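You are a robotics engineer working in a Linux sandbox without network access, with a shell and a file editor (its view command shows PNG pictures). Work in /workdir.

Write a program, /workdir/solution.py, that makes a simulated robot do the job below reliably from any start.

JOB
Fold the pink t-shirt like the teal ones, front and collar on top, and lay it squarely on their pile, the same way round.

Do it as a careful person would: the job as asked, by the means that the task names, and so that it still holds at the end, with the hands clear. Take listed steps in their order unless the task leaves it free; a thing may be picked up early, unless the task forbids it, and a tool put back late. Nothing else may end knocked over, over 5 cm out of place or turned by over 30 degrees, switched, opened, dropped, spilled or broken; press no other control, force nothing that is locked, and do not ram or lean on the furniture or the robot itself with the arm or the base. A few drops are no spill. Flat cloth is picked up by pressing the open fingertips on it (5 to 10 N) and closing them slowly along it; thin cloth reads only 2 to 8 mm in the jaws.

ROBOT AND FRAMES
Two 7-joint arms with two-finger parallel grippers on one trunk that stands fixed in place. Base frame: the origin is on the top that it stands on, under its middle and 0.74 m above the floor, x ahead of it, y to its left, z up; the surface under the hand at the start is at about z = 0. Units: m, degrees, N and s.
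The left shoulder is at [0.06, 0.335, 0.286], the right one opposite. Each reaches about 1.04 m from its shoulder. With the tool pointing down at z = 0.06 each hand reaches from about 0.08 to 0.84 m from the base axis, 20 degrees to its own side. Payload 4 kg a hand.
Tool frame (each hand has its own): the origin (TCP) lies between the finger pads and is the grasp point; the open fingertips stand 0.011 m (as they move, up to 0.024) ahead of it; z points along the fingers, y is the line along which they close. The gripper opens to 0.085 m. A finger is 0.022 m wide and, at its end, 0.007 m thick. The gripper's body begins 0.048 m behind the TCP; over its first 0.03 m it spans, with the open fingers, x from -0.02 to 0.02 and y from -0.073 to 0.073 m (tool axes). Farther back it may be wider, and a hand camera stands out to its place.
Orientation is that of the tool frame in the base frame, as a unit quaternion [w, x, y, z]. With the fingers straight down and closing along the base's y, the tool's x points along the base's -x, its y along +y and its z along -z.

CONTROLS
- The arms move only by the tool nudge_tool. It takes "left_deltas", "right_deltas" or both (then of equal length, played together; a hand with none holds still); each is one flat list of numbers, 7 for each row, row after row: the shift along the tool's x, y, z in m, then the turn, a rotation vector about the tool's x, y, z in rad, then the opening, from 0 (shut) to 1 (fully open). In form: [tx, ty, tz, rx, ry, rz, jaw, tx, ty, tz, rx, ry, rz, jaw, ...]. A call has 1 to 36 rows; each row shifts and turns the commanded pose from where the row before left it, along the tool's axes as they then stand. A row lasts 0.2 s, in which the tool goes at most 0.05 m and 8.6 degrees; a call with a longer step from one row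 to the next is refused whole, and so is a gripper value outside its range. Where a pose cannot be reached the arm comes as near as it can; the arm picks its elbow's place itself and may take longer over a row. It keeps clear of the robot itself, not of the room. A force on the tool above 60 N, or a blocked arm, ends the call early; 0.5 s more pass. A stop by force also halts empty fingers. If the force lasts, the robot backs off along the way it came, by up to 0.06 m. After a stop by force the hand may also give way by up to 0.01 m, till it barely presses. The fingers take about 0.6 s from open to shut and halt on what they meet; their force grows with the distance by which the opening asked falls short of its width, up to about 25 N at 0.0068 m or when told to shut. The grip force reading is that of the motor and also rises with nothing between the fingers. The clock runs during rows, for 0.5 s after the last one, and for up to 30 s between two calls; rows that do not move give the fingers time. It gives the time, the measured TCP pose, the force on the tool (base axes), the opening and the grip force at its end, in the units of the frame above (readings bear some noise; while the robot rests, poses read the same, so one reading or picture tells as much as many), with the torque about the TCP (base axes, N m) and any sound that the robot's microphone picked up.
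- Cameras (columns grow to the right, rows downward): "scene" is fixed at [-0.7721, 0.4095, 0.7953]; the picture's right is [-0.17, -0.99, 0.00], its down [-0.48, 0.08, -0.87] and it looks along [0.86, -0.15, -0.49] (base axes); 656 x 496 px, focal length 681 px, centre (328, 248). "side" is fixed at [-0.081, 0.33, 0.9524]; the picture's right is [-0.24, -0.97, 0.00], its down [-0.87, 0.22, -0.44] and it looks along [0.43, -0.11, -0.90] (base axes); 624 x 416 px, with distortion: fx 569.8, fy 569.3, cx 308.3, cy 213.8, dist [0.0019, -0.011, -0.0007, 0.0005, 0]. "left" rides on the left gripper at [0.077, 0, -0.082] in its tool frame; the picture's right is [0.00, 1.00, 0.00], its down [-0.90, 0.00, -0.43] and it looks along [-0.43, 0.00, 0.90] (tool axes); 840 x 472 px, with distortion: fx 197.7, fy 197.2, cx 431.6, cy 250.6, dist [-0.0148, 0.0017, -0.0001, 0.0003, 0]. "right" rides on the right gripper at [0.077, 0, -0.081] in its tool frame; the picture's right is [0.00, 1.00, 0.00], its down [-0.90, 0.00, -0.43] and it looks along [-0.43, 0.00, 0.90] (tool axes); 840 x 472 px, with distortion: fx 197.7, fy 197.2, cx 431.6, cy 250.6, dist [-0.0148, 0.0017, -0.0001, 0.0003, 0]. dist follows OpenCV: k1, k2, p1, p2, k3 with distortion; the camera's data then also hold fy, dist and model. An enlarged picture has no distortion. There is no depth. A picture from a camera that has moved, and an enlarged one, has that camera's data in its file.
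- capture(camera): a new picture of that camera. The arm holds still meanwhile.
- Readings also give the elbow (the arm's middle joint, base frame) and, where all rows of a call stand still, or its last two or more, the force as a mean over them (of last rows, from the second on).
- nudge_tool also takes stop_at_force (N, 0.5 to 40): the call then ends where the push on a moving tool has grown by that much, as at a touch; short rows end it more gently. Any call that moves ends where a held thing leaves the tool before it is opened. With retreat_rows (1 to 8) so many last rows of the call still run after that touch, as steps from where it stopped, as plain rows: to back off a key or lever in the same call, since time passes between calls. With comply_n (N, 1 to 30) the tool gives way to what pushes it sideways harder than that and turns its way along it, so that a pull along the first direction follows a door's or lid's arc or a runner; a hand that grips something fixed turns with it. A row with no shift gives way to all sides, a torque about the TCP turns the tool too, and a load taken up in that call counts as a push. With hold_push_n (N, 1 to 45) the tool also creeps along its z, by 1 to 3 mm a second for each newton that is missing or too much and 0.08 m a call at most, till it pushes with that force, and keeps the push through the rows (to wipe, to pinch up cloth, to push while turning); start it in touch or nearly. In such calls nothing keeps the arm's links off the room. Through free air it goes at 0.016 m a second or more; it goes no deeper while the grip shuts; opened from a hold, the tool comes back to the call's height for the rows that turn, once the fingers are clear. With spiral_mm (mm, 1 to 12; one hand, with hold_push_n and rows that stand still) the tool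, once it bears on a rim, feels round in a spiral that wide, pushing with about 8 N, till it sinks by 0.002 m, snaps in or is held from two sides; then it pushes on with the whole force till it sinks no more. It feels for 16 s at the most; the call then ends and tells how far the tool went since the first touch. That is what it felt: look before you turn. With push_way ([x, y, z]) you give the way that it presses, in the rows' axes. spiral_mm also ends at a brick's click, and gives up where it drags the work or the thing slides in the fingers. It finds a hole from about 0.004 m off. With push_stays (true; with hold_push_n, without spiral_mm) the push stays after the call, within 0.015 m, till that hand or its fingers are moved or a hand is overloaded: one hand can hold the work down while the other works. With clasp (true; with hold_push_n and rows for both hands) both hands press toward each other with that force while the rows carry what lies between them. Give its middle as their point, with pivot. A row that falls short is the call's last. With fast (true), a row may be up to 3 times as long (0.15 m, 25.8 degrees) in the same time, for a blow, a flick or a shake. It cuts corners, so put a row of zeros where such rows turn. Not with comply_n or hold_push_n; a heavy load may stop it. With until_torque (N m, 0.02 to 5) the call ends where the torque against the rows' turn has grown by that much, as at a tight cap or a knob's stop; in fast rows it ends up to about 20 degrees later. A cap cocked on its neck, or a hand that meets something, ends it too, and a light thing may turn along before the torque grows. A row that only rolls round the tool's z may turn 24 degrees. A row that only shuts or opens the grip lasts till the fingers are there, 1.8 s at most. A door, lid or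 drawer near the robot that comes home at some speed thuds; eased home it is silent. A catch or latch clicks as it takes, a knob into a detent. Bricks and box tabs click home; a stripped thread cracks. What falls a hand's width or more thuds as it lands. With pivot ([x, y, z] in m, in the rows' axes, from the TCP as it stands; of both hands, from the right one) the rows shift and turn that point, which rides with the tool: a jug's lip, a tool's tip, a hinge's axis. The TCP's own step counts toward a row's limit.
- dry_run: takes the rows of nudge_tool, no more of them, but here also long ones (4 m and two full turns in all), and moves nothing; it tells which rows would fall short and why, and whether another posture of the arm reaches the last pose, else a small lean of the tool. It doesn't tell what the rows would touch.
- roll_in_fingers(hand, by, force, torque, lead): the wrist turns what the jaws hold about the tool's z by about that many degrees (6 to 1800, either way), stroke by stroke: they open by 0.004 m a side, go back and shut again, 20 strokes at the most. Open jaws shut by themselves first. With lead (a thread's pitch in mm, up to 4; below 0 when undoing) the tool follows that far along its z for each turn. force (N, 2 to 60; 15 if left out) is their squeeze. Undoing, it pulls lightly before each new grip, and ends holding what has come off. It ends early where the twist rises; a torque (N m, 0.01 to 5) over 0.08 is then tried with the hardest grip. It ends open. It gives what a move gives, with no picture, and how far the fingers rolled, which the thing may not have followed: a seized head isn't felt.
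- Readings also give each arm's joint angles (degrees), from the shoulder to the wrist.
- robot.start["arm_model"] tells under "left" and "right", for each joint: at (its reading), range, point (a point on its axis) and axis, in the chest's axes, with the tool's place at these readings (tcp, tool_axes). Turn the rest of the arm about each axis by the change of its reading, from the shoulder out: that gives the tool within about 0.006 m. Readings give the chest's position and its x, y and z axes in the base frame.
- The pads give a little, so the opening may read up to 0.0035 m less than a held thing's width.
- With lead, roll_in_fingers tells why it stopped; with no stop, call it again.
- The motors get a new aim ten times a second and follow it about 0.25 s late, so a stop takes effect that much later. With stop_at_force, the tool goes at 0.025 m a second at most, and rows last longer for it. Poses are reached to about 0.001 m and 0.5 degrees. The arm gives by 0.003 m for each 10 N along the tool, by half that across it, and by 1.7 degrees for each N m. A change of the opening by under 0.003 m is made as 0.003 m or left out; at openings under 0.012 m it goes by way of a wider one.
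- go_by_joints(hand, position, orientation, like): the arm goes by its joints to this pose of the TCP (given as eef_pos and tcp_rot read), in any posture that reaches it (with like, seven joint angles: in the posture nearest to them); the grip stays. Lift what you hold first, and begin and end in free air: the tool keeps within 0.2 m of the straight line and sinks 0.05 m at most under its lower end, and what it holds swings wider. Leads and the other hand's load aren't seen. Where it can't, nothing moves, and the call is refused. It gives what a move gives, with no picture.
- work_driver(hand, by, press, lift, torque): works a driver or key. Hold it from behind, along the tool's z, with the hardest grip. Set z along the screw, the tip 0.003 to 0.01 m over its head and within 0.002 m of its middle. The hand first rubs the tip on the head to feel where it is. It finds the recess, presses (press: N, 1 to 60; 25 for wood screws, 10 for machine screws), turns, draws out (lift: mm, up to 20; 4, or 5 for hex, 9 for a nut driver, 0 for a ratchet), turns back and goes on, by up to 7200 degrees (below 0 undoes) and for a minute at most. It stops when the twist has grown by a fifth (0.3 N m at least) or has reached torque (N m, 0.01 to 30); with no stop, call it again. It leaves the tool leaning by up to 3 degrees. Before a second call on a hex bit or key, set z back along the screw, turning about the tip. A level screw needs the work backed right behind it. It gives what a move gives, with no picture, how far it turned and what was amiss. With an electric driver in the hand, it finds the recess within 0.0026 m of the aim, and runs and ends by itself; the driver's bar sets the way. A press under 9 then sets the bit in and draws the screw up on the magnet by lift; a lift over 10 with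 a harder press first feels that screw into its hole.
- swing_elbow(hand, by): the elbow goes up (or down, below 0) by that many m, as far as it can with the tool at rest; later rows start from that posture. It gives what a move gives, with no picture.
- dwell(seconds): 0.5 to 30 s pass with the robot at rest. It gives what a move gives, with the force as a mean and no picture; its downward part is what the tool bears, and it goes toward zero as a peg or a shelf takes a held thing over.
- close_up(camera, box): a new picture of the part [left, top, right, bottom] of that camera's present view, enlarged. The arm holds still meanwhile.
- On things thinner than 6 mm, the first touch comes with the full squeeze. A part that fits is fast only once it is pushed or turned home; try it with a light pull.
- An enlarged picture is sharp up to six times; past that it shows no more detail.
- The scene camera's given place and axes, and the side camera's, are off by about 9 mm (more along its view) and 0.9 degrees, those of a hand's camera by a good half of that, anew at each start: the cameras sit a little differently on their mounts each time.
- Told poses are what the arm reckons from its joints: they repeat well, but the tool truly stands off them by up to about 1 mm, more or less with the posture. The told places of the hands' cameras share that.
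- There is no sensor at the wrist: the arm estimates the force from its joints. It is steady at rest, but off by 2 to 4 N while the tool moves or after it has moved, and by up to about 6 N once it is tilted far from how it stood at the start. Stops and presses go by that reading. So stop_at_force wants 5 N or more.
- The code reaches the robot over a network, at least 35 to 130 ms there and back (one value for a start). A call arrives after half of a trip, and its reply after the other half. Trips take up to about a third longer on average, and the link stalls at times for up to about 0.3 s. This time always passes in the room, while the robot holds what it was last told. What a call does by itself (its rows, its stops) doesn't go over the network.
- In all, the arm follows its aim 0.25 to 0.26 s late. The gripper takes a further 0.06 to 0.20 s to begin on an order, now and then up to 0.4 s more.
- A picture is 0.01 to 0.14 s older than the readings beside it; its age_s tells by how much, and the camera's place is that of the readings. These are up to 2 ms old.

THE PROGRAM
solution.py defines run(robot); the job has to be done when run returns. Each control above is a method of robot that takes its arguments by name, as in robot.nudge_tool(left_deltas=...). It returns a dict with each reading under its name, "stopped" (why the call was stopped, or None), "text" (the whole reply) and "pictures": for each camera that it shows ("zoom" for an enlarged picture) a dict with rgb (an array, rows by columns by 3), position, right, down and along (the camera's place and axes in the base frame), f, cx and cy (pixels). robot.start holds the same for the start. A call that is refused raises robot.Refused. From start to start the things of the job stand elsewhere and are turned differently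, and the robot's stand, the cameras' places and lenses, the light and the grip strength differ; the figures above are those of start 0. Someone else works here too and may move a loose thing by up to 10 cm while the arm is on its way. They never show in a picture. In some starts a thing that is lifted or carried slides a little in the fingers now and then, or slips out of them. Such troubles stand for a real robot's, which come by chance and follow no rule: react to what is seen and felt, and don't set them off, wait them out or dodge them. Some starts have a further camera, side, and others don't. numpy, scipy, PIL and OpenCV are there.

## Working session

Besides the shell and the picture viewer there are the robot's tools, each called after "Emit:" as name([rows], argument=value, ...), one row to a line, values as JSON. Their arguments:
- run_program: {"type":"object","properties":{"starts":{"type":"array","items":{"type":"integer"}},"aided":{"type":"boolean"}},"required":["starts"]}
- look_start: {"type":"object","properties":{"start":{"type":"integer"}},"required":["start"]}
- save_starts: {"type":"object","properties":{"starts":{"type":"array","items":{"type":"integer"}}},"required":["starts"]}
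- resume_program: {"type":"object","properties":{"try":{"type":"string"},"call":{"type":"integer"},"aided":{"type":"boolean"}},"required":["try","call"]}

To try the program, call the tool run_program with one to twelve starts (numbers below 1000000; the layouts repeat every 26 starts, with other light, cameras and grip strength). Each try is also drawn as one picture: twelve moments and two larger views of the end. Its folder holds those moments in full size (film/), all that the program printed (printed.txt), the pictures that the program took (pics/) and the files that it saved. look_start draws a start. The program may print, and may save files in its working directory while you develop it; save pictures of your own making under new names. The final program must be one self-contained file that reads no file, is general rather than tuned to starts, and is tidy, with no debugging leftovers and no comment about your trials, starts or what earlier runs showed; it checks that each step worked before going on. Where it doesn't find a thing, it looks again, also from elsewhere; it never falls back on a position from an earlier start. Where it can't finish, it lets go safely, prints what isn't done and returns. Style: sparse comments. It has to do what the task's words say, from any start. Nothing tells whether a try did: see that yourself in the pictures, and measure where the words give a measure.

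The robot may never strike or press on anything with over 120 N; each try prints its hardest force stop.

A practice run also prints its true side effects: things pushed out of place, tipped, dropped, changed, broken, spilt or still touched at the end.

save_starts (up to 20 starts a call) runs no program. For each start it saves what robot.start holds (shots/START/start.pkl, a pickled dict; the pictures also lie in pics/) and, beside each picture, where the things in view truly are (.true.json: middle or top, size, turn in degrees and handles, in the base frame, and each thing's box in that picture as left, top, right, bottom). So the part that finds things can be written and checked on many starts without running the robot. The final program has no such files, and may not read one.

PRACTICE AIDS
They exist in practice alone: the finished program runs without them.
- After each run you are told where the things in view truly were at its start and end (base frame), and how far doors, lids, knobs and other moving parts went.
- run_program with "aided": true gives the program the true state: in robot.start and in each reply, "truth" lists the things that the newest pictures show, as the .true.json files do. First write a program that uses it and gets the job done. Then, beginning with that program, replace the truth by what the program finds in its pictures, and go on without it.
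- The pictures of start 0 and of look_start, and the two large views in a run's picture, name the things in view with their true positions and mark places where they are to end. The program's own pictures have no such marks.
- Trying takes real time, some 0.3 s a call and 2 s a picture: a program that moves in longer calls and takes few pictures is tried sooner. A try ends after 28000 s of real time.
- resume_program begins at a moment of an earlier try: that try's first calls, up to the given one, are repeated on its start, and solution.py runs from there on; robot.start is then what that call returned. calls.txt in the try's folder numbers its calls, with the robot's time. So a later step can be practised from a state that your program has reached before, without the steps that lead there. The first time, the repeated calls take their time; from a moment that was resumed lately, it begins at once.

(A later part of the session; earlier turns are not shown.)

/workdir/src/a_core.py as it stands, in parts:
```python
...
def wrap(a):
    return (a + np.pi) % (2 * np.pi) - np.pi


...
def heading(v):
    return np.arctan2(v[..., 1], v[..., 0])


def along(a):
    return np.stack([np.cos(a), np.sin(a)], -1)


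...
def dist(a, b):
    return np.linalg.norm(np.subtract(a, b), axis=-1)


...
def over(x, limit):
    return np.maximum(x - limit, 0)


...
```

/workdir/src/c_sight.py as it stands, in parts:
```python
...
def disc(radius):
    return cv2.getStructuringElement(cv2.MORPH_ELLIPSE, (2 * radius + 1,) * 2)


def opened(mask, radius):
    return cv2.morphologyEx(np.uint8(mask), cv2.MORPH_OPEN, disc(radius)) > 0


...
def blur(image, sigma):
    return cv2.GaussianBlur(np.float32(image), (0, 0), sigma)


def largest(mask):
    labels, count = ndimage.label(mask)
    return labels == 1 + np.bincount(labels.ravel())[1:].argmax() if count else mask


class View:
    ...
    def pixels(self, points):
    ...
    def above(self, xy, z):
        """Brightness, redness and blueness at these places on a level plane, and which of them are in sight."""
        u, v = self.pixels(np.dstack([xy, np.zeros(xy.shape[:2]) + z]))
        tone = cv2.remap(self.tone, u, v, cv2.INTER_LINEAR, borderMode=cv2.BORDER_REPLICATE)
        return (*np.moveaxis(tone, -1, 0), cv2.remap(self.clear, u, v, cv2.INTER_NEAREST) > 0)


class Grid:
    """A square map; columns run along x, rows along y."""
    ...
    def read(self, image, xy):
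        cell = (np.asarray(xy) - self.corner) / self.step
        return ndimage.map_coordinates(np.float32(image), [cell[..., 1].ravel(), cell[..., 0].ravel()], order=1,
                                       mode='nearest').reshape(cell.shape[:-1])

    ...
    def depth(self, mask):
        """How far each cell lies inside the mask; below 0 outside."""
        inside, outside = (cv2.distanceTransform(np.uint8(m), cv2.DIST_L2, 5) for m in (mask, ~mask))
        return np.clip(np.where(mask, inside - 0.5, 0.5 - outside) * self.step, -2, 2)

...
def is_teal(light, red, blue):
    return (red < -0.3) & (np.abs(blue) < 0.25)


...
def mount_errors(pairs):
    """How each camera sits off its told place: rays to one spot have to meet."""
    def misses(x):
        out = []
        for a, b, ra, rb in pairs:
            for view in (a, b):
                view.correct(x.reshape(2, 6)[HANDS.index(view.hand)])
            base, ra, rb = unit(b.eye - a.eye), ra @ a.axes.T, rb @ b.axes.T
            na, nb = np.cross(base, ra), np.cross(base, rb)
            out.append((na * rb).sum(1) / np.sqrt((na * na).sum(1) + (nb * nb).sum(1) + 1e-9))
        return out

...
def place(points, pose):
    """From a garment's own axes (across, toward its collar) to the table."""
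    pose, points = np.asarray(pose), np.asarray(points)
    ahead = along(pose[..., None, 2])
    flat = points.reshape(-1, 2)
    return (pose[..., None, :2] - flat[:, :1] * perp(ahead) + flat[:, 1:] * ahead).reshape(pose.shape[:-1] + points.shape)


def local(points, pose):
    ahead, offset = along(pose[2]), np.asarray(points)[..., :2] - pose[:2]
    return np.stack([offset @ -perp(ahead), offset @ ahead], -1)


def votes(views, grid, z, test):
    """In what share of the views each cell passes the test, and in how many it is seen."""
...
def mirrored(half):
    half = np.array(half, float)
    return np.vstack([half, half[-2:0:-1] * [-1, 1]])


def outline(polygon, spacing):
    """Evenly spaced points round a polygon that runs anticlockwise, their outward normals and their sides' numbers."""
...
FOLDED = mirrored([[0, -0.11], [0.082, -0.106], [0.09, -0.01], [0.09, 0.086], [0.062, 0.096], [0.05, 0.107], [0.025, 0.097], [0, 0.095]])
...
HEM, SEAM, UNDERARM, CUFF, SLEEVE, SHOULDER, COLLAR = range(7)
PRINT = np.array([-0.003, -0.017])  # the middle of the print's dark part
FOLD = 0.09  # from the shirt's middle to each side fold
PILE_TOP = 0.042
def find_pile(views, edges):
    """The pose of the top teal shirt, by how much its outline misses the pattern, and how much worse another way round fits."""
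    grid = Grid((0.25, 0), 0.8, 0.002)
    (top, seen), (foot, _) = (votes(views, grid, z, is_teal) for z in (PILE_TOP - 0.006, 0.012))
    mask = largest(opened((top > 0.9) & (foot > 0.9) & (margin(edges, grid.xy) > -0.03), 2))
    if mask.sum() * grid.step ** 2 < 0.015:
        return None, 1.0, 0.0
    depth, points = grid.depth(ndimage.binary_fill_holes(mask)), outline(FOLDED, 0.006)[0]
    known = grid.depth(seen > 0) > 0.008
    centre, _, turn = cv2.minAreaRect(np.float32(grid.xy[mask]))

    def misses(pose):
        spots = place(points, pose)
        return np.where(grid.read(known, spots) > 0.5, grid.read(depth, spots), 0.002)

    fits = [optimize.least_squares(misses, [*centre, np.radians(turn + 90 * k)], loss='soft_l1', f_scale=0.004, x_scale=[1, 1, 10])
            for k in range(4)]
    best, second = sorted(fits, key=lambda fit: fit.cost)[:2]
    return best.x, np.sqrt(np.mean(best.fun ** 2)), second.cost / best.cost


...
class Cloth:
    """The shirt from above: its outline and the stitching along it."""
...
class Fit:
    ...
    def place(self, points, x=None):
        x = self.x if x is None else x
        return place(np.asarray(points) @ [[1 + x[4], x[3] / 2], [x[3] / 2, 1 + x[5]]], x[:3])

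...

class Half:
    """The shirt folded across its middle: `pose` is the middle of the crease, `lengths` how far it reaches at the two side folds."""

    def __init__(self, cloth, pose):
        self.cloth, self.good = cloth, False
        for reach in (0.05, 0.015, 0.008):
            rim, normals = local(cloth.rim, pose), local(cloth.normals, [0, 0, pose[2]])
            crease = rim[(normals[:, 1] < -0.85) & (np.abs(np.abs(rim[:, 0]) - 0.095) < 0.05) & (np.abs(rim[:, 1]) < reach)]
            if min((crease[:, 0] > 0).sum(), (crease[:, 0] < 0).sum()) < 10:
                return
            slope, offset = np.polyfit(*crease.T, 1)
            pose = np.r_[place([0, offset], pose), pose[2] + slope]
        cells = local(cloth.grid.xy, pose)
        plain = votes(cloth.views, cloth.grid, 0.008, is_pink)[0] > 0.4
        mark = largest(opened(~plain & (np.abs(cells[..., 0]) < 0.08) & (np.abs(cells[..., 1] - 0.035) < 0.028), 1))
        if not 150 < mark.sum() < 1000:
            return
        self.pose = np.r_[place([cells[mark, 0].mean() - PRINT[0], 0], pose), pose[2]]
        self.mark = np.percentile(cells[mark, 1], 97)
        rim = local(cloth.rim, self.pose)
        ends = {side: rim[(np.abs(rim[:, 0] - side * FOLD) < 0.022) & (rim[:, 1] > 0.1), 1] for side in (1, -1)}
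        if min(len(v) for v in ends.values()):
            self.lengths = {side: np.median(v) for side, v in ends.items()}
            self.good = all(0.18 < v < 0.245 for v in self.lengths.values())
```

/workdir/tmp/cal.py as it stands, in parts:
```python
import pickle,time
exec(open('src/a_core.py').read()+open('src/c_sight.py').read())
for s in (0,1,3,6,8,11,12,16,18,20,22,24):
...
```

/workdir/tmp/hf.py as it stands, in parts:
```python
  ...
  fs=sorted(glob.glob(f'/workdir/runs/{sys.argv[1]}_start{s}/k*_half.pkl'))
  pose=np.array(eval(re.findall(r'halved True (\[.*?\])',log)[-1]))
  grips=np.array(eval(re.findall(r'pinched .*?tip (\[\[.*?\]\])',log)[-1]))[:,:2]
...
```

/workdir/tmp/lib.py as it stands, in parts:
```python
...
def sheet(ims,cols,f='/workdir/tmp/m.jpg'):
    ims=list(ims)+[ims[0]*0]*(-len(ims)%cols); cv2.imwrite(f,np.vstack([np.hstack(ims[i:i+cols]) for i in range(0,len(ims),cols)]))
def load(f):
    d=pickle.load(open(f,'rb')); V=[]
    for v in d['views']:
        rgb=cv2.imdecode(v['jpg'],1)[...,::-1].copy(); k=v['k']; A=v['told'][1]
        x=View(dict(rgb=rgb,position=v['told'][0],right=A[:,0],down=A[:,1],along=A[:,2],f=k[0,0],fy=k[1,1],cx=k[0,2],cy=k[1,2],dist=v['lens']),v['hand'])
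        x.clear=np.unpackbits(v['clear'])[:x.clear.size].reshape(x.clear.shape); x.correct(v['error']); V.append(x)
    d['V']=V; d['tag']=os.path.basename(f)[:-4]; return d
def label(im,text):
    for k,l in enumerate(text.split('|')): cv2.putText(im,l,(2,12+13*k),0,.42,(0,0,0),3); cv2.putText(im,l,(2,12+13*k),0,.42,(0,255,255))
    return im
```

View /workdir/tmp/m.jpg

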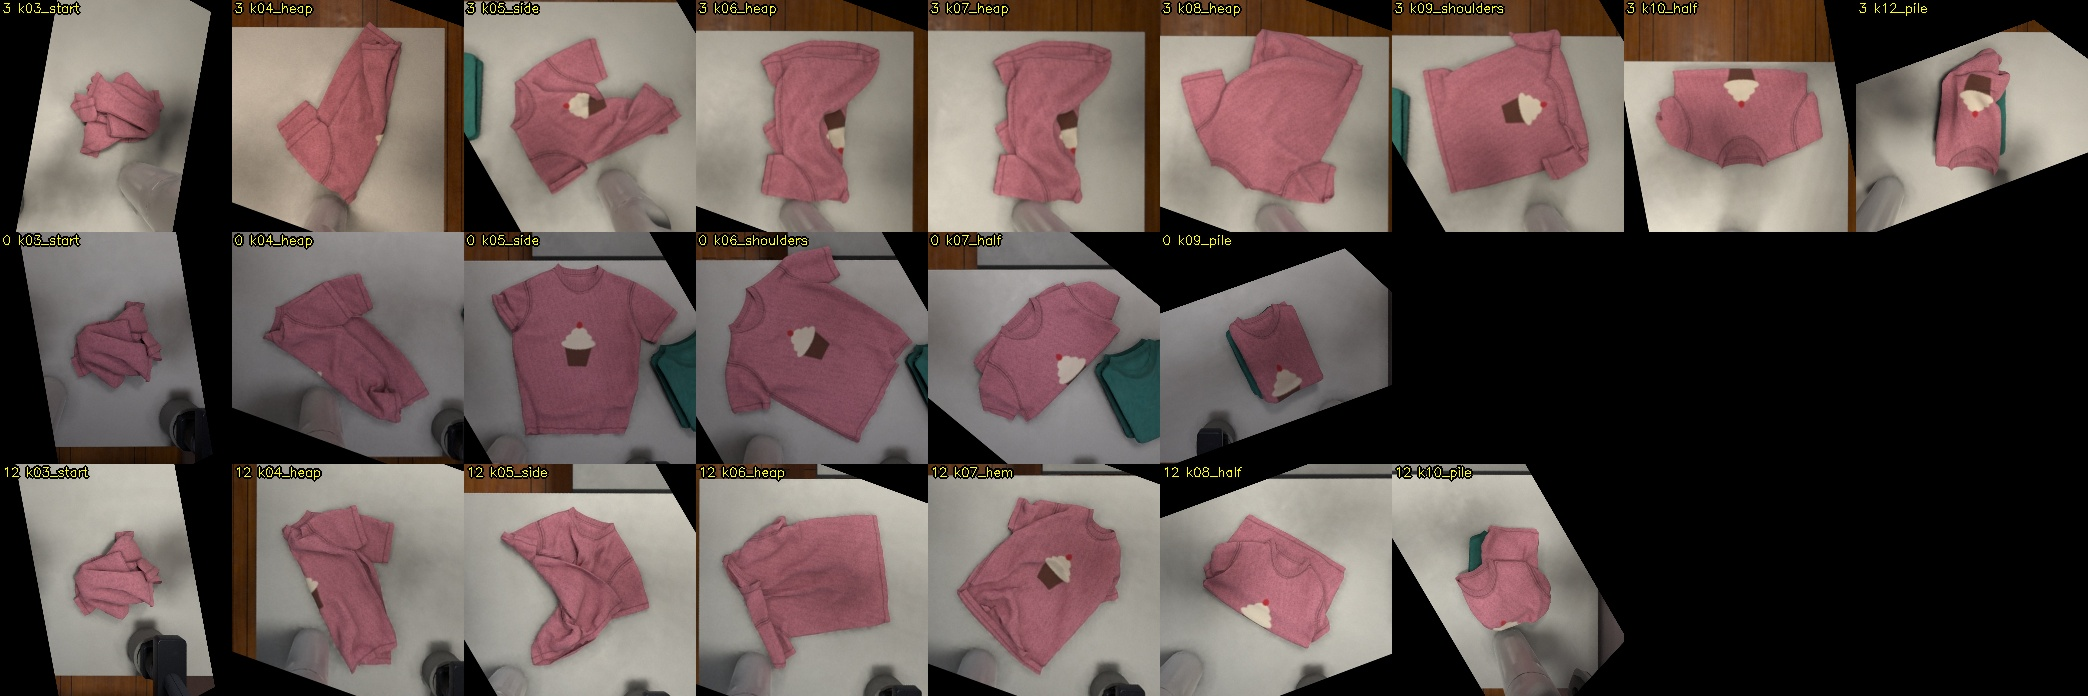

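View /workdir/runs/014_start3/film.png

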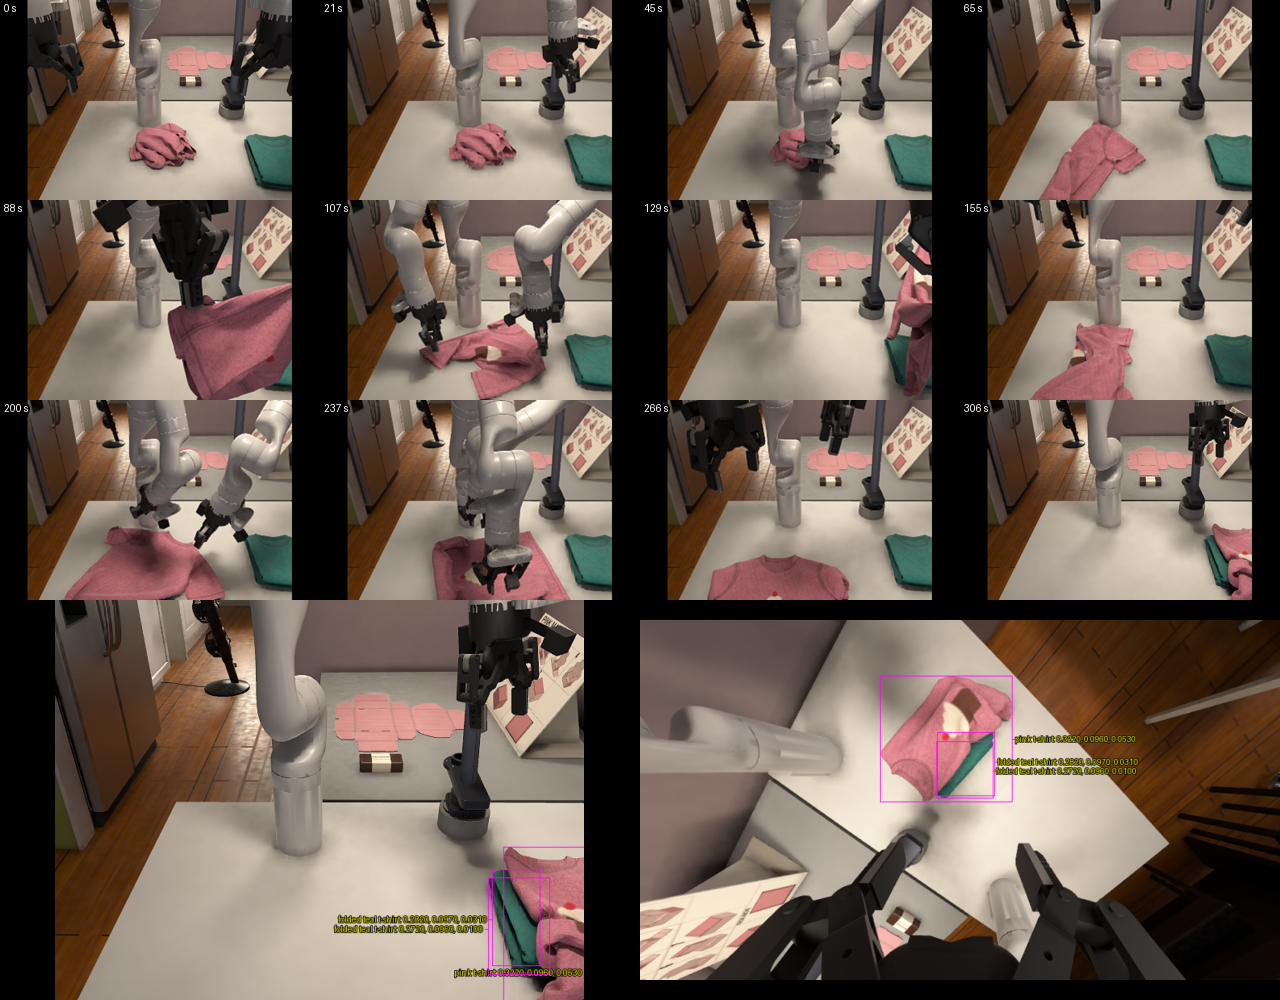

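```bash
cd /workdir; cat > tmp/p1.py <<'EOF'
exec(open('/workdir/tmp/lib.py').read())
ims=[]
for s in (2,12,16,0):
    f=sorted(glob.glob(f'/workdir/runs/014_start{s}/k*_pilelook.pkl'))[-1]
    d=load(f); pose,miss,lead=find_pile(d['V'],d['edges']); print(s,pose,miss,lead,[v.hand for v in d['V']],[np.round(v.eye,3) for v in d['V']])
    l=np.dstack(np.meshgrid(np.linspace(-0.16,0.16,400),np.linspace(0.16,-0.16,400))); xy=place(l,pose)
    for v in d['V']:
        u,w=v.pixels(np.dstack([xy,xy[...,0]*0+0.036])); im=cv2.remap(v.rgb[...,::-1].copy(),u,w,1); im=np.uint8(255*(im/255)**0.6)
        *t,clear=v.above(xy,0.036); m=np.uint8(is_teal(*t)&clear)
        cv2.drawContours(im,cv2.findContours(m,cv2.RETR_LIST,cv2.CHAIN_APPROX_NONE)[0],-1,(0,0,255))
        cv2.polylines(im,[np.int32((FOLDED*[1,-1]+0.16)*1250)],True,(0,255,255)); ims.append(label(im,str(s)))
sheet(ims,4)
EOF
python3 tmp/p1.py
```

```text
2 [0.28420552 0.34530661 3.05863092] 0.0039640977 1.4734697690632708 ['left', 'right'] [array([0.347, 0.455, 0.426]), array([0.274, 0.267, 0.353])]
12 [ 0.26240875 -0.30562687  6.25098556] 0.0022454355 2.822463001185824 ['left', 'right'] [array([ 0.311, -0.221,  0.442]), array([ 0.272, -0.371,  0.415])]
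16 [0.29307998 0.14630727 3.15620396] 0.0013322623 5.264825356897804 ['left', 'right'] [array([0.304, 0.16 , 0.504]), array([0.282, 0.066, 0.352])]
0 [ 0.24720661 -0.14484945  0.45283233] 0.0015241266 4.4382700157673485 ['left', 'right'] [array([ 0.18 , -0.07 ,  0.358]), array([ 0.3  , -0.12 ,  0.418])]
```

View /workdir/tmp/m.jpg

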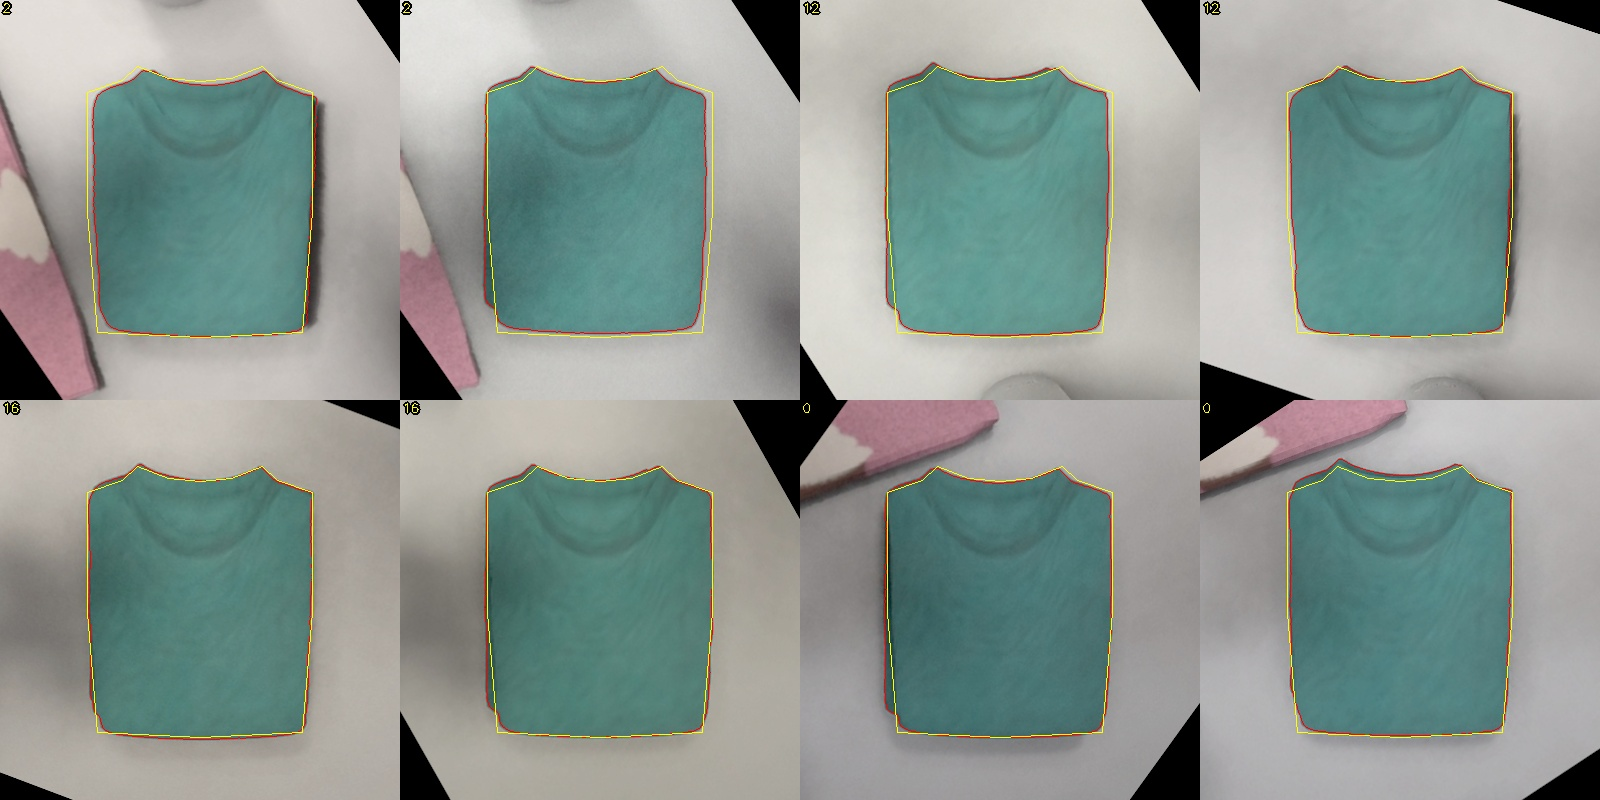

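```bash
cd /workdir; cat > tmp/c1.py <<'EOF'
exec(open('/workdir/tmp/lib.py').read())
import re
acc=[];ims=[]
for s in (16,5,9,4,11,1,0,7,10,2):
  log=open(f'/workdir/runs/014_start{s}/log.txt').read()
  pose=np.array(eval(re.findall(r'halved True (\[.*?\])',log)[-1]))
  d=load(sorted(glob.glob(f'/workdir/runs/014_start{s}/k*_half.pkl'))[-1])
  for v in d['V']:
    l=np.dstack(np.meshgrid(np.arange(-0.05,0.05,0.001),np.arange(0.0,0.1,0.001)))
    light,red,blue,clear=v.above(place(l,pose),0.008)
    r=blur(red,1.5); m=largest(r>(r.max()+np.median(r))/2); c=l[m].mean(0)
    cream=largest((red<0.25)&(l[...,1]>0.003))
    print(s,v.hand,'cherry',c.round(4),m.sum(),'tone',[round(float(np.median(t[m])),2) for t in (light,red,blue)],'pink',[round(float(np.median(t[60:])),2) for t in (light,red,blue)],'cream',(l[cream].mean(0)-c).round(4),cream.sum(),[round(float(np.median(t[cream])),2) for t in (light,red,blue)])
    l=np.dstack(np.meshgrid(np.arange(-0.2,0.2,0.001),np.arange(0.18,-0.08,-0.001)))
    light=v.above(place(l+c,pose),0.008)[0]; light=blur(light,0.8)
    acc.append(cv2.morphologyEx(light,cv2.MORPH_BLACKHAT,disc(4)))
a=np.uint8(np.clip(np.mean(acc,0)*900,0,255)); b=np.uint8(np.clip(acc[0]*600,0,255))
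a=cv2.cvtColor(cv2.resize(np.vstack([a,b]),None,fx=3,fy=3),cv2.COLOR_GRAY2BGR)
for x in range(0,400,20): cv2.line(a,(x*3,0),(x*3,12),(0,255,255)); cv2.putText(a,str(x-200),(x*3,24),0,.4,(0,255,255))
for y in range(0,260,20): cv2.line(a,(0,y*3),(12,y*3),(0,255,255)); cv2.putText(a,str(180-y),(14,y*3+4),0,.4,(0,255,255))
cv2.imwrite('/workdir/tmp/m.jpg',a); np.save('/workdir/tmp/ridge.npy',np.mean(acc,0))
EOF
python3 tmp/c1.py
```

```text
16 left cherry [-0.0008  0.0616] 141 tone [-0.82, 1.17, 0.16] pink [-0.33, 0.48, 0.15] cream [-0.0015 -0.0375] 3101 [0.08, 0.06, -0.06]
16 right cherry [-0.0015  0.0622] 143 tone [-0.9, 1.16, 0.14] pink [-0.41, 0.47, 0.15] cream [-0.0018 -0.0375] 3117 [-0.0, 0.06, -0.06]
5 left cherry [-0.0029  0.0565] 143 tone [-1.08, 1.16, 0.16] pink [-0.58, 0.47, 0.15] cream [-0.0007 -0.0347] 2726 [-0.18, 0.06, -0.05]
5 right cherry [-0.0045  0.0564] 135 tone [-1.05, 1.13, 0.15] pink [-0.55, 0.47, 0.15] cream [ 0.0003 -0.0347] 2727 [-0.17, 0.06, -0.05]
9 left cherry [-0.0031  0.0626] 137 tone [-0.86, 1.18, 0.17] pink [-0.39, 0.48, 0.15] cream [ 0.0004 -0.038 ] 3210 [0.03, 0.06, -0.06]
9 right cherry [-0.0028  0.0618] 153 tone [-0.84, 1.17, 0.16] pink [-0.37, 0.48, 0.14] cream [-0.0005 -0.0373] 3121 [0.04, 0.06, -0.05]
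4 left cherry [-0.002   0.0662] 143 tone [-1.03, 1.13, 0.16] pink [-0.55, 0.47, 0.14] cream [-0.0027 -0.0391] 3386 [-0.17, 0.07, -0.07]
4 right cherry [0.0005 0.0675] 153 tone [-1.04, 1.15, 0.14] pink [-0.53, 0.47, 0.14] cream [-0.0019 -0.0388] 3363 [-0.17, 0.07, -0.06]
11 left cherry [-0.0025  0.0703] 151 tone [-0.67, 1.16, 0.15] pink [-0.18, 0.45, 0.14] cream [ 0.0008 -0.0391] 3439 [0.19, 0.06, -0.06]
11 right cherry [-0.0044  0.0707] 142 tone [-0.7, 1.11, 0.15] pink [-0.23, 0.45, 0.15] cream [ 0.0001 -0.0387] 3383 [0.14, 0.05, -0.06]
1 left cherry [-0.0025  0.0712] 133 tone [-0.86, 1.15, 0.16] pink [-0.38, 0.47, 0.15] cream [ 0.0006 -0.0398] 3372 [-0.05, 0.06, -0.06]
1 right cherry [-0.0038  0.0716] 136 tone [-0.97, 1.14, 0.14] pink [-0.48, 0.47, 0.15] cream [-0.     -0.0389] 3245 [-0.15, 0.06, -0.06]
0 left cherry [-0.0011  0.0645] 140 tone [-0.67, 1.16, 0.17] pink [-0.18, 0.46, 0.16] cream [-0.001  -0.0386] 3293 [0.18, 0.06, -0.05]
0 right cherry [-0.0019  0.0647] 143 tone [-0.67, 1.15, 0.17] pink [-0.19, 0.47, 0.16] cream [-0.0021 -0.0381] 3225 [0.18, 0.06, -0.05]
7 left cherry [-0.0039  0.0776] 156 tone [-0.93, 1.15, 0.15] pink [-0.45, 0.46, 0.15] cream [-0.0012 -0.0391] 3388 [-0.09, 0.06, -0.06]
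7 right cherry [-0.0004  0.0769] 146 tone [-0.91, 1.1, 0.14] pink [-0.46, 0.46, 0.15] cream [-0.0008 -0.0399] 3511 [-0.11, 0.06, -0.07]
10 left cherry [-0.0017  0.0696] 151 tone [-0.73, 1.16, 0.17] pink [-0.24, 0.46, 0.15] cream [ 0.0005 -0.0399] 3509 [0.15, 0.05, -0.06]
10 right cherry [-0.0041  0.0699] 132 tone [-0.72, 1.15, 0.16] pink [-0.25, 0.48, 0.15] cream [-0.0006 -0.0398] 3499 [0.16, 0.06, -0.06]
2 left cherry [-0.0034  0.0568] 131 tone [-0.75, 1.14, 0.15] pink [-0.24, 0.46, 0.16] cream [-0.0003 -0.0348] 2730 [0.05, 0.06, -0.06]
2 right cherry [-0.0031  0.0568] 131 tone [-0.77, 1.14, 0.16] pink [-0.26, 0.46, 0.16] cream [-0.0002 -0.0348] 2704 [0.02, 0.06, -0.05]
```

View /workdir/tmp/m.jpg

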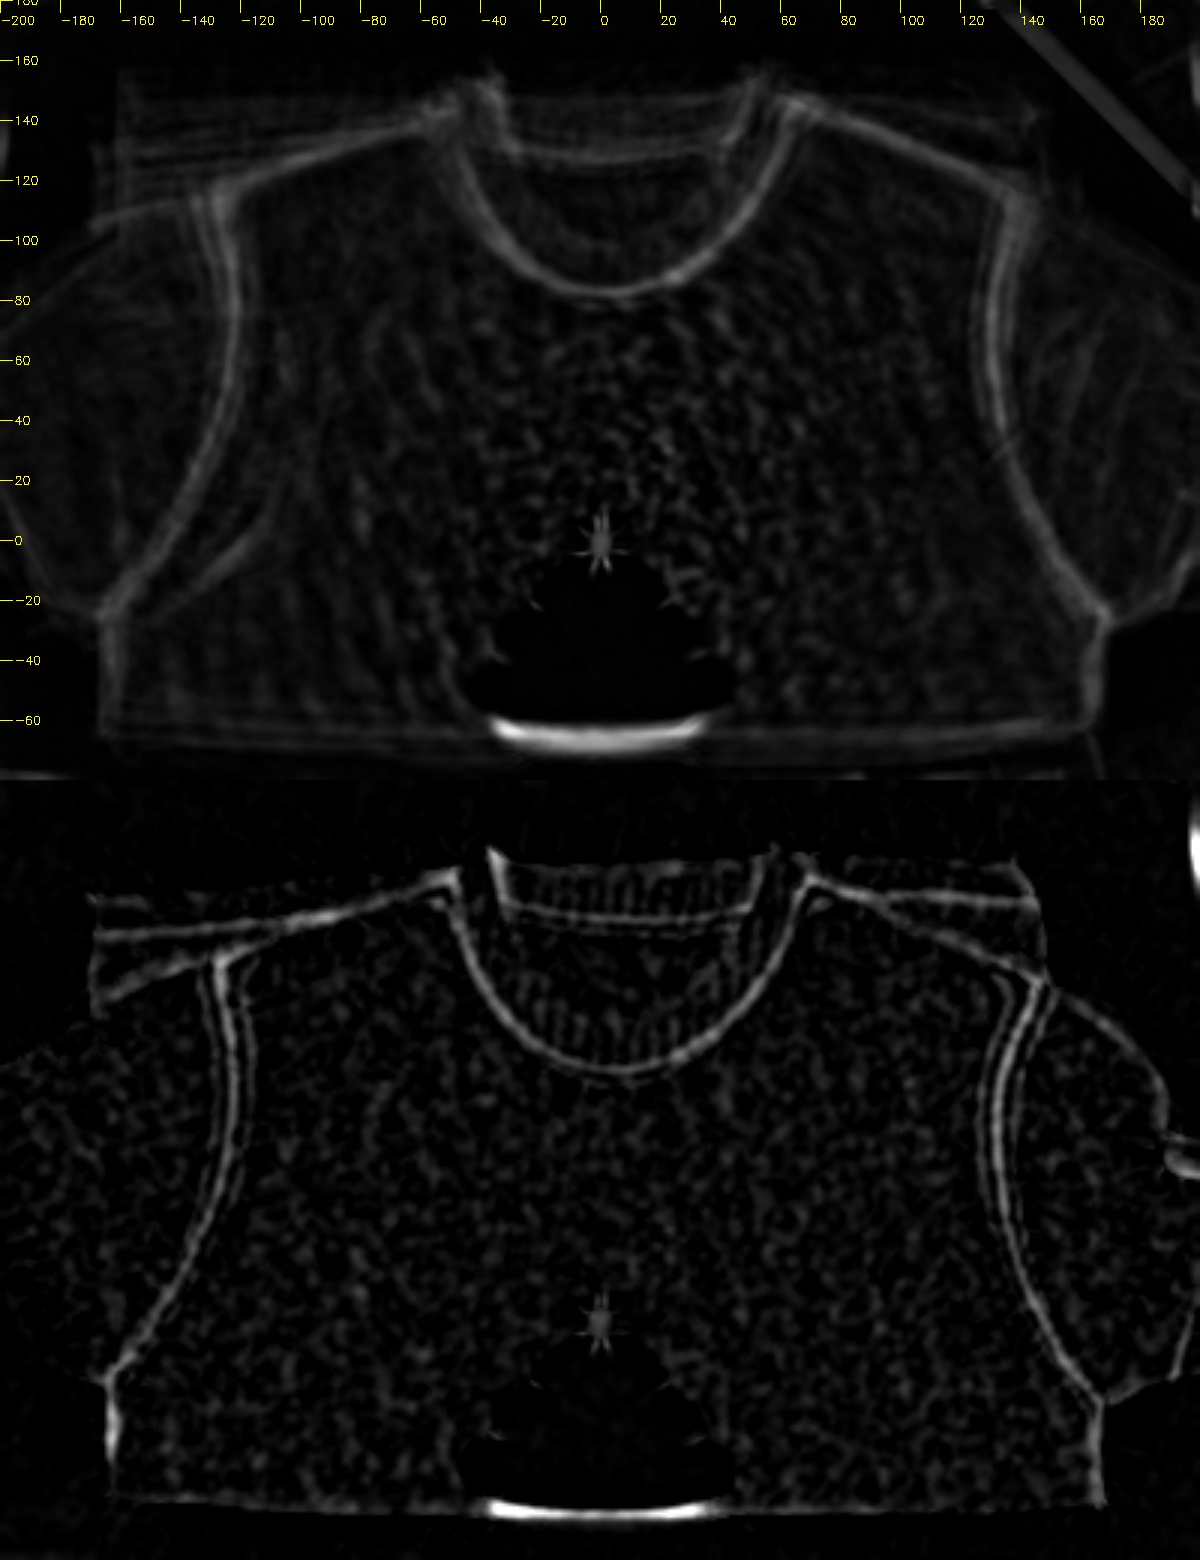

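```bash
cd /workdir; mkdir -p tmp/src_014; cp src/*.py tmp/src_014/; cp x_exp.py tmp/x_exp_014.py
python3 - <<'EOF'
p='src/c_sight.py'; s=open(p).read()
s=s.replace("""PRINT = np.array([-0.003, -0.017])  # the middle of the print's dark part
""","""PRINT = np.array([-0.003, -0.017])  # the middle of the cupcake's dark part
CHERRY = np.array([-0.003, 0.063])
NECKLINE = outline(mirrored([[0, 0.1455], [0.013, 0.147], [0.025, 0.151], [0.04, 0.164], [0.052, 0.183], [0.057, 0.198], [0, 0.2]]), 0.004)[0]
NECKLINE = NECKLINE[NECKLINE[:, 1] < 0.195]
""")
s=s.replace("""    known = grid.depth(seen > 0) > 0.008
""","""    known = grid.depth((seen > 0) & ~opened(votes(views, grid, PILE_TOP, is_pink)[0] > 0, 2)) > 0.008
""")
s=s.replace("""    def misses(pose):
        spots = place(points, pose)
        return np.where(grid.read(known, spots) > 0.5, grid.read(depth, spots), 0.002)

    fits = [optimize.least_squares(misses, [*centre, np.radians(turn + 90 * k)], loss='soft_l1', f_scale=0.004, x_scale=[1, 1, 10])
            for k in range(4)]
    best, second = sorted(fits, key=lambda fit: fit.cost)[:2]
    return best.x, np.sqrt(np.mean(best.fun ** 2)), second.cost / best.cost
""","""    def misses(x):
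        spots = place(points, x[:3])
        return np.r_[np.where(grid.read(known, spots) > 0.5, grid.read(depth, spots) - x[3], 0.002), 3 * x[3]]

    fits = [optimize.least_squares(misses, [*centre, np.radians(turn + 90 * k), 0], loss='soft_l1', f_scale=0.004, x_scale=[1, 1, 10, 1])
            for k in range(4)]
    best, second = sorted(fits, key=lambda fit: fit.cost)[:2]
    return best.x[:3], np.sqrt(np.mean(best.fun ** 2)) + over(abs(best.x[3]), 0.004), second.cost / best.cost
""")
i=s.index('class Half:')
s=s[:i]+'''class Front:
    """The shirt's chest, by the cherry of its print and the seam of its collar; `creased` is the area of dark lines on it."""

    def __init__(self, cloth):
        grid, poses, creased = Grid(cloth.centre, 0.26, 0.001), [], []
        inside = cloth.grid.read(cloth.footing, grid.xy)
        for view in cloth.views:
            light, red, blue, clear = view.above(grid.xy, cloth.floor + 0.008)
            cherry = largest(opened((red > 0.8) & (blue > 0) & (inside > 0) & clear, 2))
            if not 60 < cherry.sum() < 300:
                continue
            spot = grid.xy[cherry].mean(0)
            cream = grid.xy[(red < 0.25) & (inside > 0.002) & (dist(grid.xy, spot) < 0.055)]
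            if len(cream) < 1200:
                continue
            dark = cv2.morphologyEx(blur(light, 1), cv2.MORPH_BLACKHAT, disc(4))
            turn, shift = np.meshgrid(heading(spot - cream.mean(0)) + np.radians(np.arange(-12, 12.5, 0.5)), np.arange(-0.008, 0.009, 0.001))
            tries = np.dstack([spot + shift[..., None] * along(turn), turn]).reshape(-1, 3)
            seam = np.median(grid.read(dark, place(NECKLINE - CHERRY, tries)), 1)
            self.seam = seam.max()
            if seam.max() > 0.035:
                pose = np.r_[place(-CHERRY, np.r_[spot, tries[seam.argmax(), 2]]), tries[seam.argmax(), 2]]
                cells = local(grid.xy, pose)
                plain = (inside > 0.012) & (np.abs(cells[..., 0]) < 0.105) & (cells[..., 1] < 0.13) & (grid.depth(np.abs(red - 0.5) < 0.25) > 0.008)
                poses.append(np.r_[pose[:2], along(pose[2])])
                creased.append((plain & (blur(dark, 1.5) > 0.075)).sum() * grid.step ** 2)
        self.found = bool(poses)
        if self.found:
            mean = np.mean(poses, 0)
            self.pose, self.creased = np.r_[mean[:2], heading(mean[2:])], min(creased)


class Half:
    """The shirt folded across its middle. `pose` is the middle of the crease; from there, at each side fold, `ends` is
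    how far the cloth reaches and `shoulders` how far its top layer does."""

    def __init__(self, cloth, front):
        self.found = self.good = False
        if not front.found or local(cloth.cells, front.pose)[:, 1].min() < -0.08:
            return
        pose = front.pose
        for reach in (0.04, 0.015, 0.008):
            rim, normals = local(cloth.rim, pose), local(cloth.normals, [0, 0, pose[2]])
            crease = rim[(normals[:, 1] < -0.85) & (np.abs(np.abs(rim[:, 0]) - 0.095) < 0.05) & (np.abs(rim[:, 1]) < reach)]
            if min((crease[:, 0] > 0).sum(), (crease[:, 0] < 0).sum()) < 12:
                return
            slope, offset = np.polyfit(*crease.T, 1)
            pose = np.r_[place([0, offset], pose), pose[2] + slope]
        self.pose = np.r_[place([local(place([0, 0.1], front.pose), pose)[0], 0], pose), pose[2]]
        rim, cells = local(cloth.rim, self.pose), local(cloth.cells, self.pose)

        def top(u):
            return cells[np.abs(cells[:, 0] - u) < 0.008, 1].max(initial=0)

        self.ends = {side: top(side * FOLD) for side in (1, -1)}
        self.shoulders = {side: local(place([side * FOLD, 0.193], front.pose), self.pose)[1] for side in (1, -1)}
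        self.hem_shows = {side: max(self.ends[side] - 0.006, top(side * 0.135) + 0.008) > self.shoulders[side] for side in (1, -1)}
        self.length = max(local(place([0, 0.213], front.pose), self.pose)[1], *self.ends.values())
        self.widths = {side: (cells[:, 0] * side).max() for side in (1, -1)}
        waist = rim[rim[:, 1] < 0.025, 0]
        self.found, self.waist, self.skew = True, (waist.min(), waist.max()), wrap(front.pose[2] - pose[2])
        self.good = (abs(self.skew) < 0.09 and front.creased < 0.0003 and 0.142 < min(-waist.min(), waist.max()) and np.abs(waist).max() < 0.185
                     and 0.188 < np.mean(list(self.shoulders.values())) < 0.205 and self.length < 0.228)


def flaws(cloth, front, pile):
    """What is wrong with the folded shirt as it lies on the pile."""
    cells = local(cloth.cells, pile)
    low, high = cells.min(0), cells.max(0)
    rim = local(cloth.rim, pile)
    middle, size, found = (low + high) / 2, high - low, []
    if max(np.abs(low - FOLDED.min(0)).max(), np.abs(high - FOLDED.max(0)).max()) > 0.022:
        found.append('its edges are off those of the pile')
    if np.abs(size - np.ptp(FOLDED, axis=0)).max() > 0.023:
        found.append('it is not the size of the others')
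    sides = [rim[((rim[:, k] - middle[k]) * sign > 0) & (np.abs(rim[:, 1 - k] - middle[1 - k]) < 0.4 * size[1 - k]), k] * sign
             for k in (0, 1) for sign in (1, -1)]
    out = [end - np.median(side) if len(side) else 1 for side, end in zip(sides, (high[0], -low[0], high[1], -low[1]))]
    flaws.last = np.round([*low, *high, *out, cloth.area / size.prod()], 3)
    if max(np.subtract(out, [0, 0, 0.006, 0])) > 0.014 or cloth.area < 0.85 * size.prod():
        found.append('it is not square')
    if not front.found:
        return found + ['its front and collar are not on top']
    collar = local(place([0, 0.2], front.pose), pile)
    flaws.last = np.r_[flaws.last, np.round([collar[0] - middle[0], high[1] - collar[1], wrap(front.pose[2] - pile[2])], 3)]
    if abs(collar[0] - middle[0]) > 0.02 or high[1] - collar[1] > 0.03 or abs(wrap(front.pose[2] - pile[2])) > 0.15:
        found.append('its collar is not in the middle of the collar end')
    return found + ['it is not smooth'] * int(front.creased > 0.0003)
'''
open(p,'w').write(s)
EOF
cat > tmp/c2.py <<'EOF'
exec(open('/workdir/tmp/lib.py').read())
R=lambda x:{k:round(float(v),3) for k,v in x.items()}
run=sys.argv[1]; S=sys.argv[2:]
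for s in S:
  for f in sorted(glob.glob(f'/workdir/runs/{run}_start{s}/k*_half.pkl')):
    d=load(f); t=time.time(); c=Cloth(d['V'],d['spot'],d['edges']); fr=Front(c); h=Half(c,fr)
    print(s,d['tag'],fr.found,round(fr.__dict__.get('seam',-1),3),round(fr.__dict__.get('creased',-1)*1e6),h.found,h.good,*([R(h.ends),R(h.shoulders),list(map(int,h.hem_shows.values())),round(h.length,3),np.round(h.waist,3),round(h.skew,3),R(h.widths)] if h.found else []),round(time.time()-t,1))
for s in S:
  for f in sorted(glob.glob(f'/workdir/runs/{run}_start{s}/k*_pile.pkl')):
    d=load(f); c=Cloth(d['V'],d['spot'],d['edges'],PILE_TOP+0.012); fr=Front(c); w=flaws(c,fr,d['pile'])
    print(s,d['tag'],fr.found,round(fr.__dict__.get('seam',-1),3),round(fr.__dict__.get('creased',-1)*1e6),flaws.last.tolist(),w)
for s in S:
  for f in sorted(glob.glob(f'/workdir/runs/{run}_start{s}/k*_pilelook.pkl'))+sorted(glob.glob(f'/workdir/runs/{run}_start{s}/k02_first.pkl')):
    d=load(f); p,m,l=find_pile(d['V'],d['edges']); print(s,d['tag'],p.round(3),round(m,4),round(l,2),end=' | ')
  print()
EOF
python3 tmp/c2.py 014 16 5 9 4 11 1 0 7 10 2 3 12
```

```text
16 k06_half False -1 -1000000 False False 0.1
5 k06_half False -1 -1000000 False False 0.1
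9 k06_half False -1 -1000000 False False 0.1
4 k06_half False -1 -1000000 False False 0.1
11 k06_half False -1 -1000000 False False 0.1
1 k06_half False -1 -1000000 False False 0.1
0 k07_half False -1 -1000000 False False 0.1
7 k06_half True 0.096 0 True False {1: 0.214, -1: 0.212} {1: 0.205, -1: 0.209} [1, 0] 0.227 [-0.169  0.159] -0.024 {1: 0.229, -1: 0.224} 0.1
10 k06_half False -1 -1000000 False False 0.1
2 k10_half False -1 -1000000 False False 0.1
3 k10_half True 0.096 0 True False {1: 0.22, -1: 0.22} {1: 0.216, -1: 0.211} [0, 1] 0.234 [-0.161  0.166] 0.028 {1: 0.21, -1: 0.203} 0.1
12 k08_half False -1 -1000000 False False 0.1
16 k08_pile False -1 -1000000 [-0.087, -0.107, 0.087, 0.111, 0.002, 0.004, 0.003, 0.03, 0.856] ['it is not square', 'its front and collar are not on top']
5 k08_pile False -1 -1000000 [-0.084, -0.112, 0.097, 0.116, 0.004, 0.004, 0.006, 0.027, 0.845] ['it is not square', 'its front and collar are not on top']
9 k08_pile False -1 -1000000 [-0.093, -0.116, 0.095, 0.109, 0.004, 0.009, 0.002, 0.029, 0.822] ['it is not square', 'its front and collar are not on top']
4 k08_pile False -1 -1000000 [-0.103, -0.11, 0.094, 0.111, 0.003, 0.003, 0.009, 0.026, 0.836] ['it is not square', 'its front and collar are not on top']
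11 k08_pile False -1 -1000000 [-0.09, -0.106, 0.102, 0.118, 0.008, 0.003, 0.01, 0.034, 0.802] ['it is not square', 'its front and collar are not on top']
1 k08_pile False -1 -1000000 [-0.102, -0.106, 0.092, 0.118, 0.004, 0.015, 0.01, 0.025, 0.835] ['it is not square', 'its front and collar are not on top']
0 k09_pile False -1 -1000000 [-0.074, -0.118, 0.094, 0.111, 0.005, 0.005, 0.014, 0.03, 0.795] ['it is not square', 'its front and collar are not on top']
7 k08_pile True 0.083 0 [-0.09, -0.122, 0.085, 0.129, 0.003, 0.004, 0.015, 0.006, 0.879, 0.014, 0.019, -0.06] ['its edges are off those of the pile', 'it is not the size of the others']
10 k08_pile False -1 -1000000 [-0.087, -0.104, 0.114, 0.127, 0.01, 0.004, 0.014, 0.024, 0.785] ['its edges are off those of the pile', 'it is not square', 'its front and collar are not on top']
2 k12_pile False -1 -1000000 [-0.085, -0.11, 0.105, 0.114, 0.018, 0.004, 0.005, 0.032, 0.789] ['it is not square', 'its front and collar are not on top']
3 k12_pile True 0.123 562 [-0.074, -0.172, 0.092, 0.128, 0.01, 0.011, 0.016, 0.031, 0.786, -0.013, 0.011, 0.055] ['its edges are off those of the pile', 'it is not the size of the others', 'it is not square', 'it is not smooth']
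12 k10_pile False -1 -1000000 [-0.114, -0.137, 0.112, 0.119, 0.02, 0.033, 0.038, 0.021, 0.688] ['its edges are off those of the pile', 'it is not the size of the others', 'it is not square', 'its front and collar are not on top']
16 k07_pilelook [0.293 0.146 3.156] 0.0013 5.31 | 16 k02_first [0.293 0.147 3.16 ] 0.0012 7.07 | 
5 k07_pilelook [0.276 0.329 3.113] 0.0016 3.72 | 5 k02_first [0.275 0.334 3.121] 0.0017 4.26 | 
9 k07_pilelook [0.239 0.082 2.739] 0.0012 6.17 | 9 k02_first [0.24  0.087 2.737] 0.001 10.27 | 
4 k07_pilelook [0.329 0.358 2.698] 0.0015 3.9 | 4 k02_first [0.332 0.357 2.701] 0.0016 4.39 | 
11 k07_pilelook [0.432 0.311 1.917] 0.0013 5.92 | 11 k02_first [0.433 0.308 1.909] 0.0013 5.98 | 
1 k07_pilelook [0.294 0.292 3.142] 0.0013 6.28 | 1 k02_first [0.292 0.298 3.147] 0.0016 4.32 | 
0 k08_pilelook [ 0.247 -0.145  0.452] 0.0014 5.15 | 0 k02_first [ 0.245 -0.146  0.456] 0.0018 3.47 | 
7 k07_pilelook [0.284 0.404 3.252] 0.0015 4.03 | 7 k02_first [0.287 0.4   3.253] 0.002 2.69 | 
10 k07_pilelook [0.208 0.132 3.195] 0.0017 3.84 | 10 k02_first [0.205 0.13  3.184] 0.0017 3.46 | 
2 k11_pilelook [0.284 0.345 3.058] 0.0017 4.28 | 2 k02_first [0.282 0.344 3.063] 0.0022 2.98 | 
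3 k11_pilelook [0.281 0.097 3.103] 0.0012 7.86 | 3 k02_first [0.277 0.094 3.095] 0.0018 3.38 | 
12 k09_pilelook [ 0.262 -0.306  6.254] 0.0015 4.8 | 12 k02_first [ 0.259 -0.304  6.254] 0.0018 3.36 | 
```

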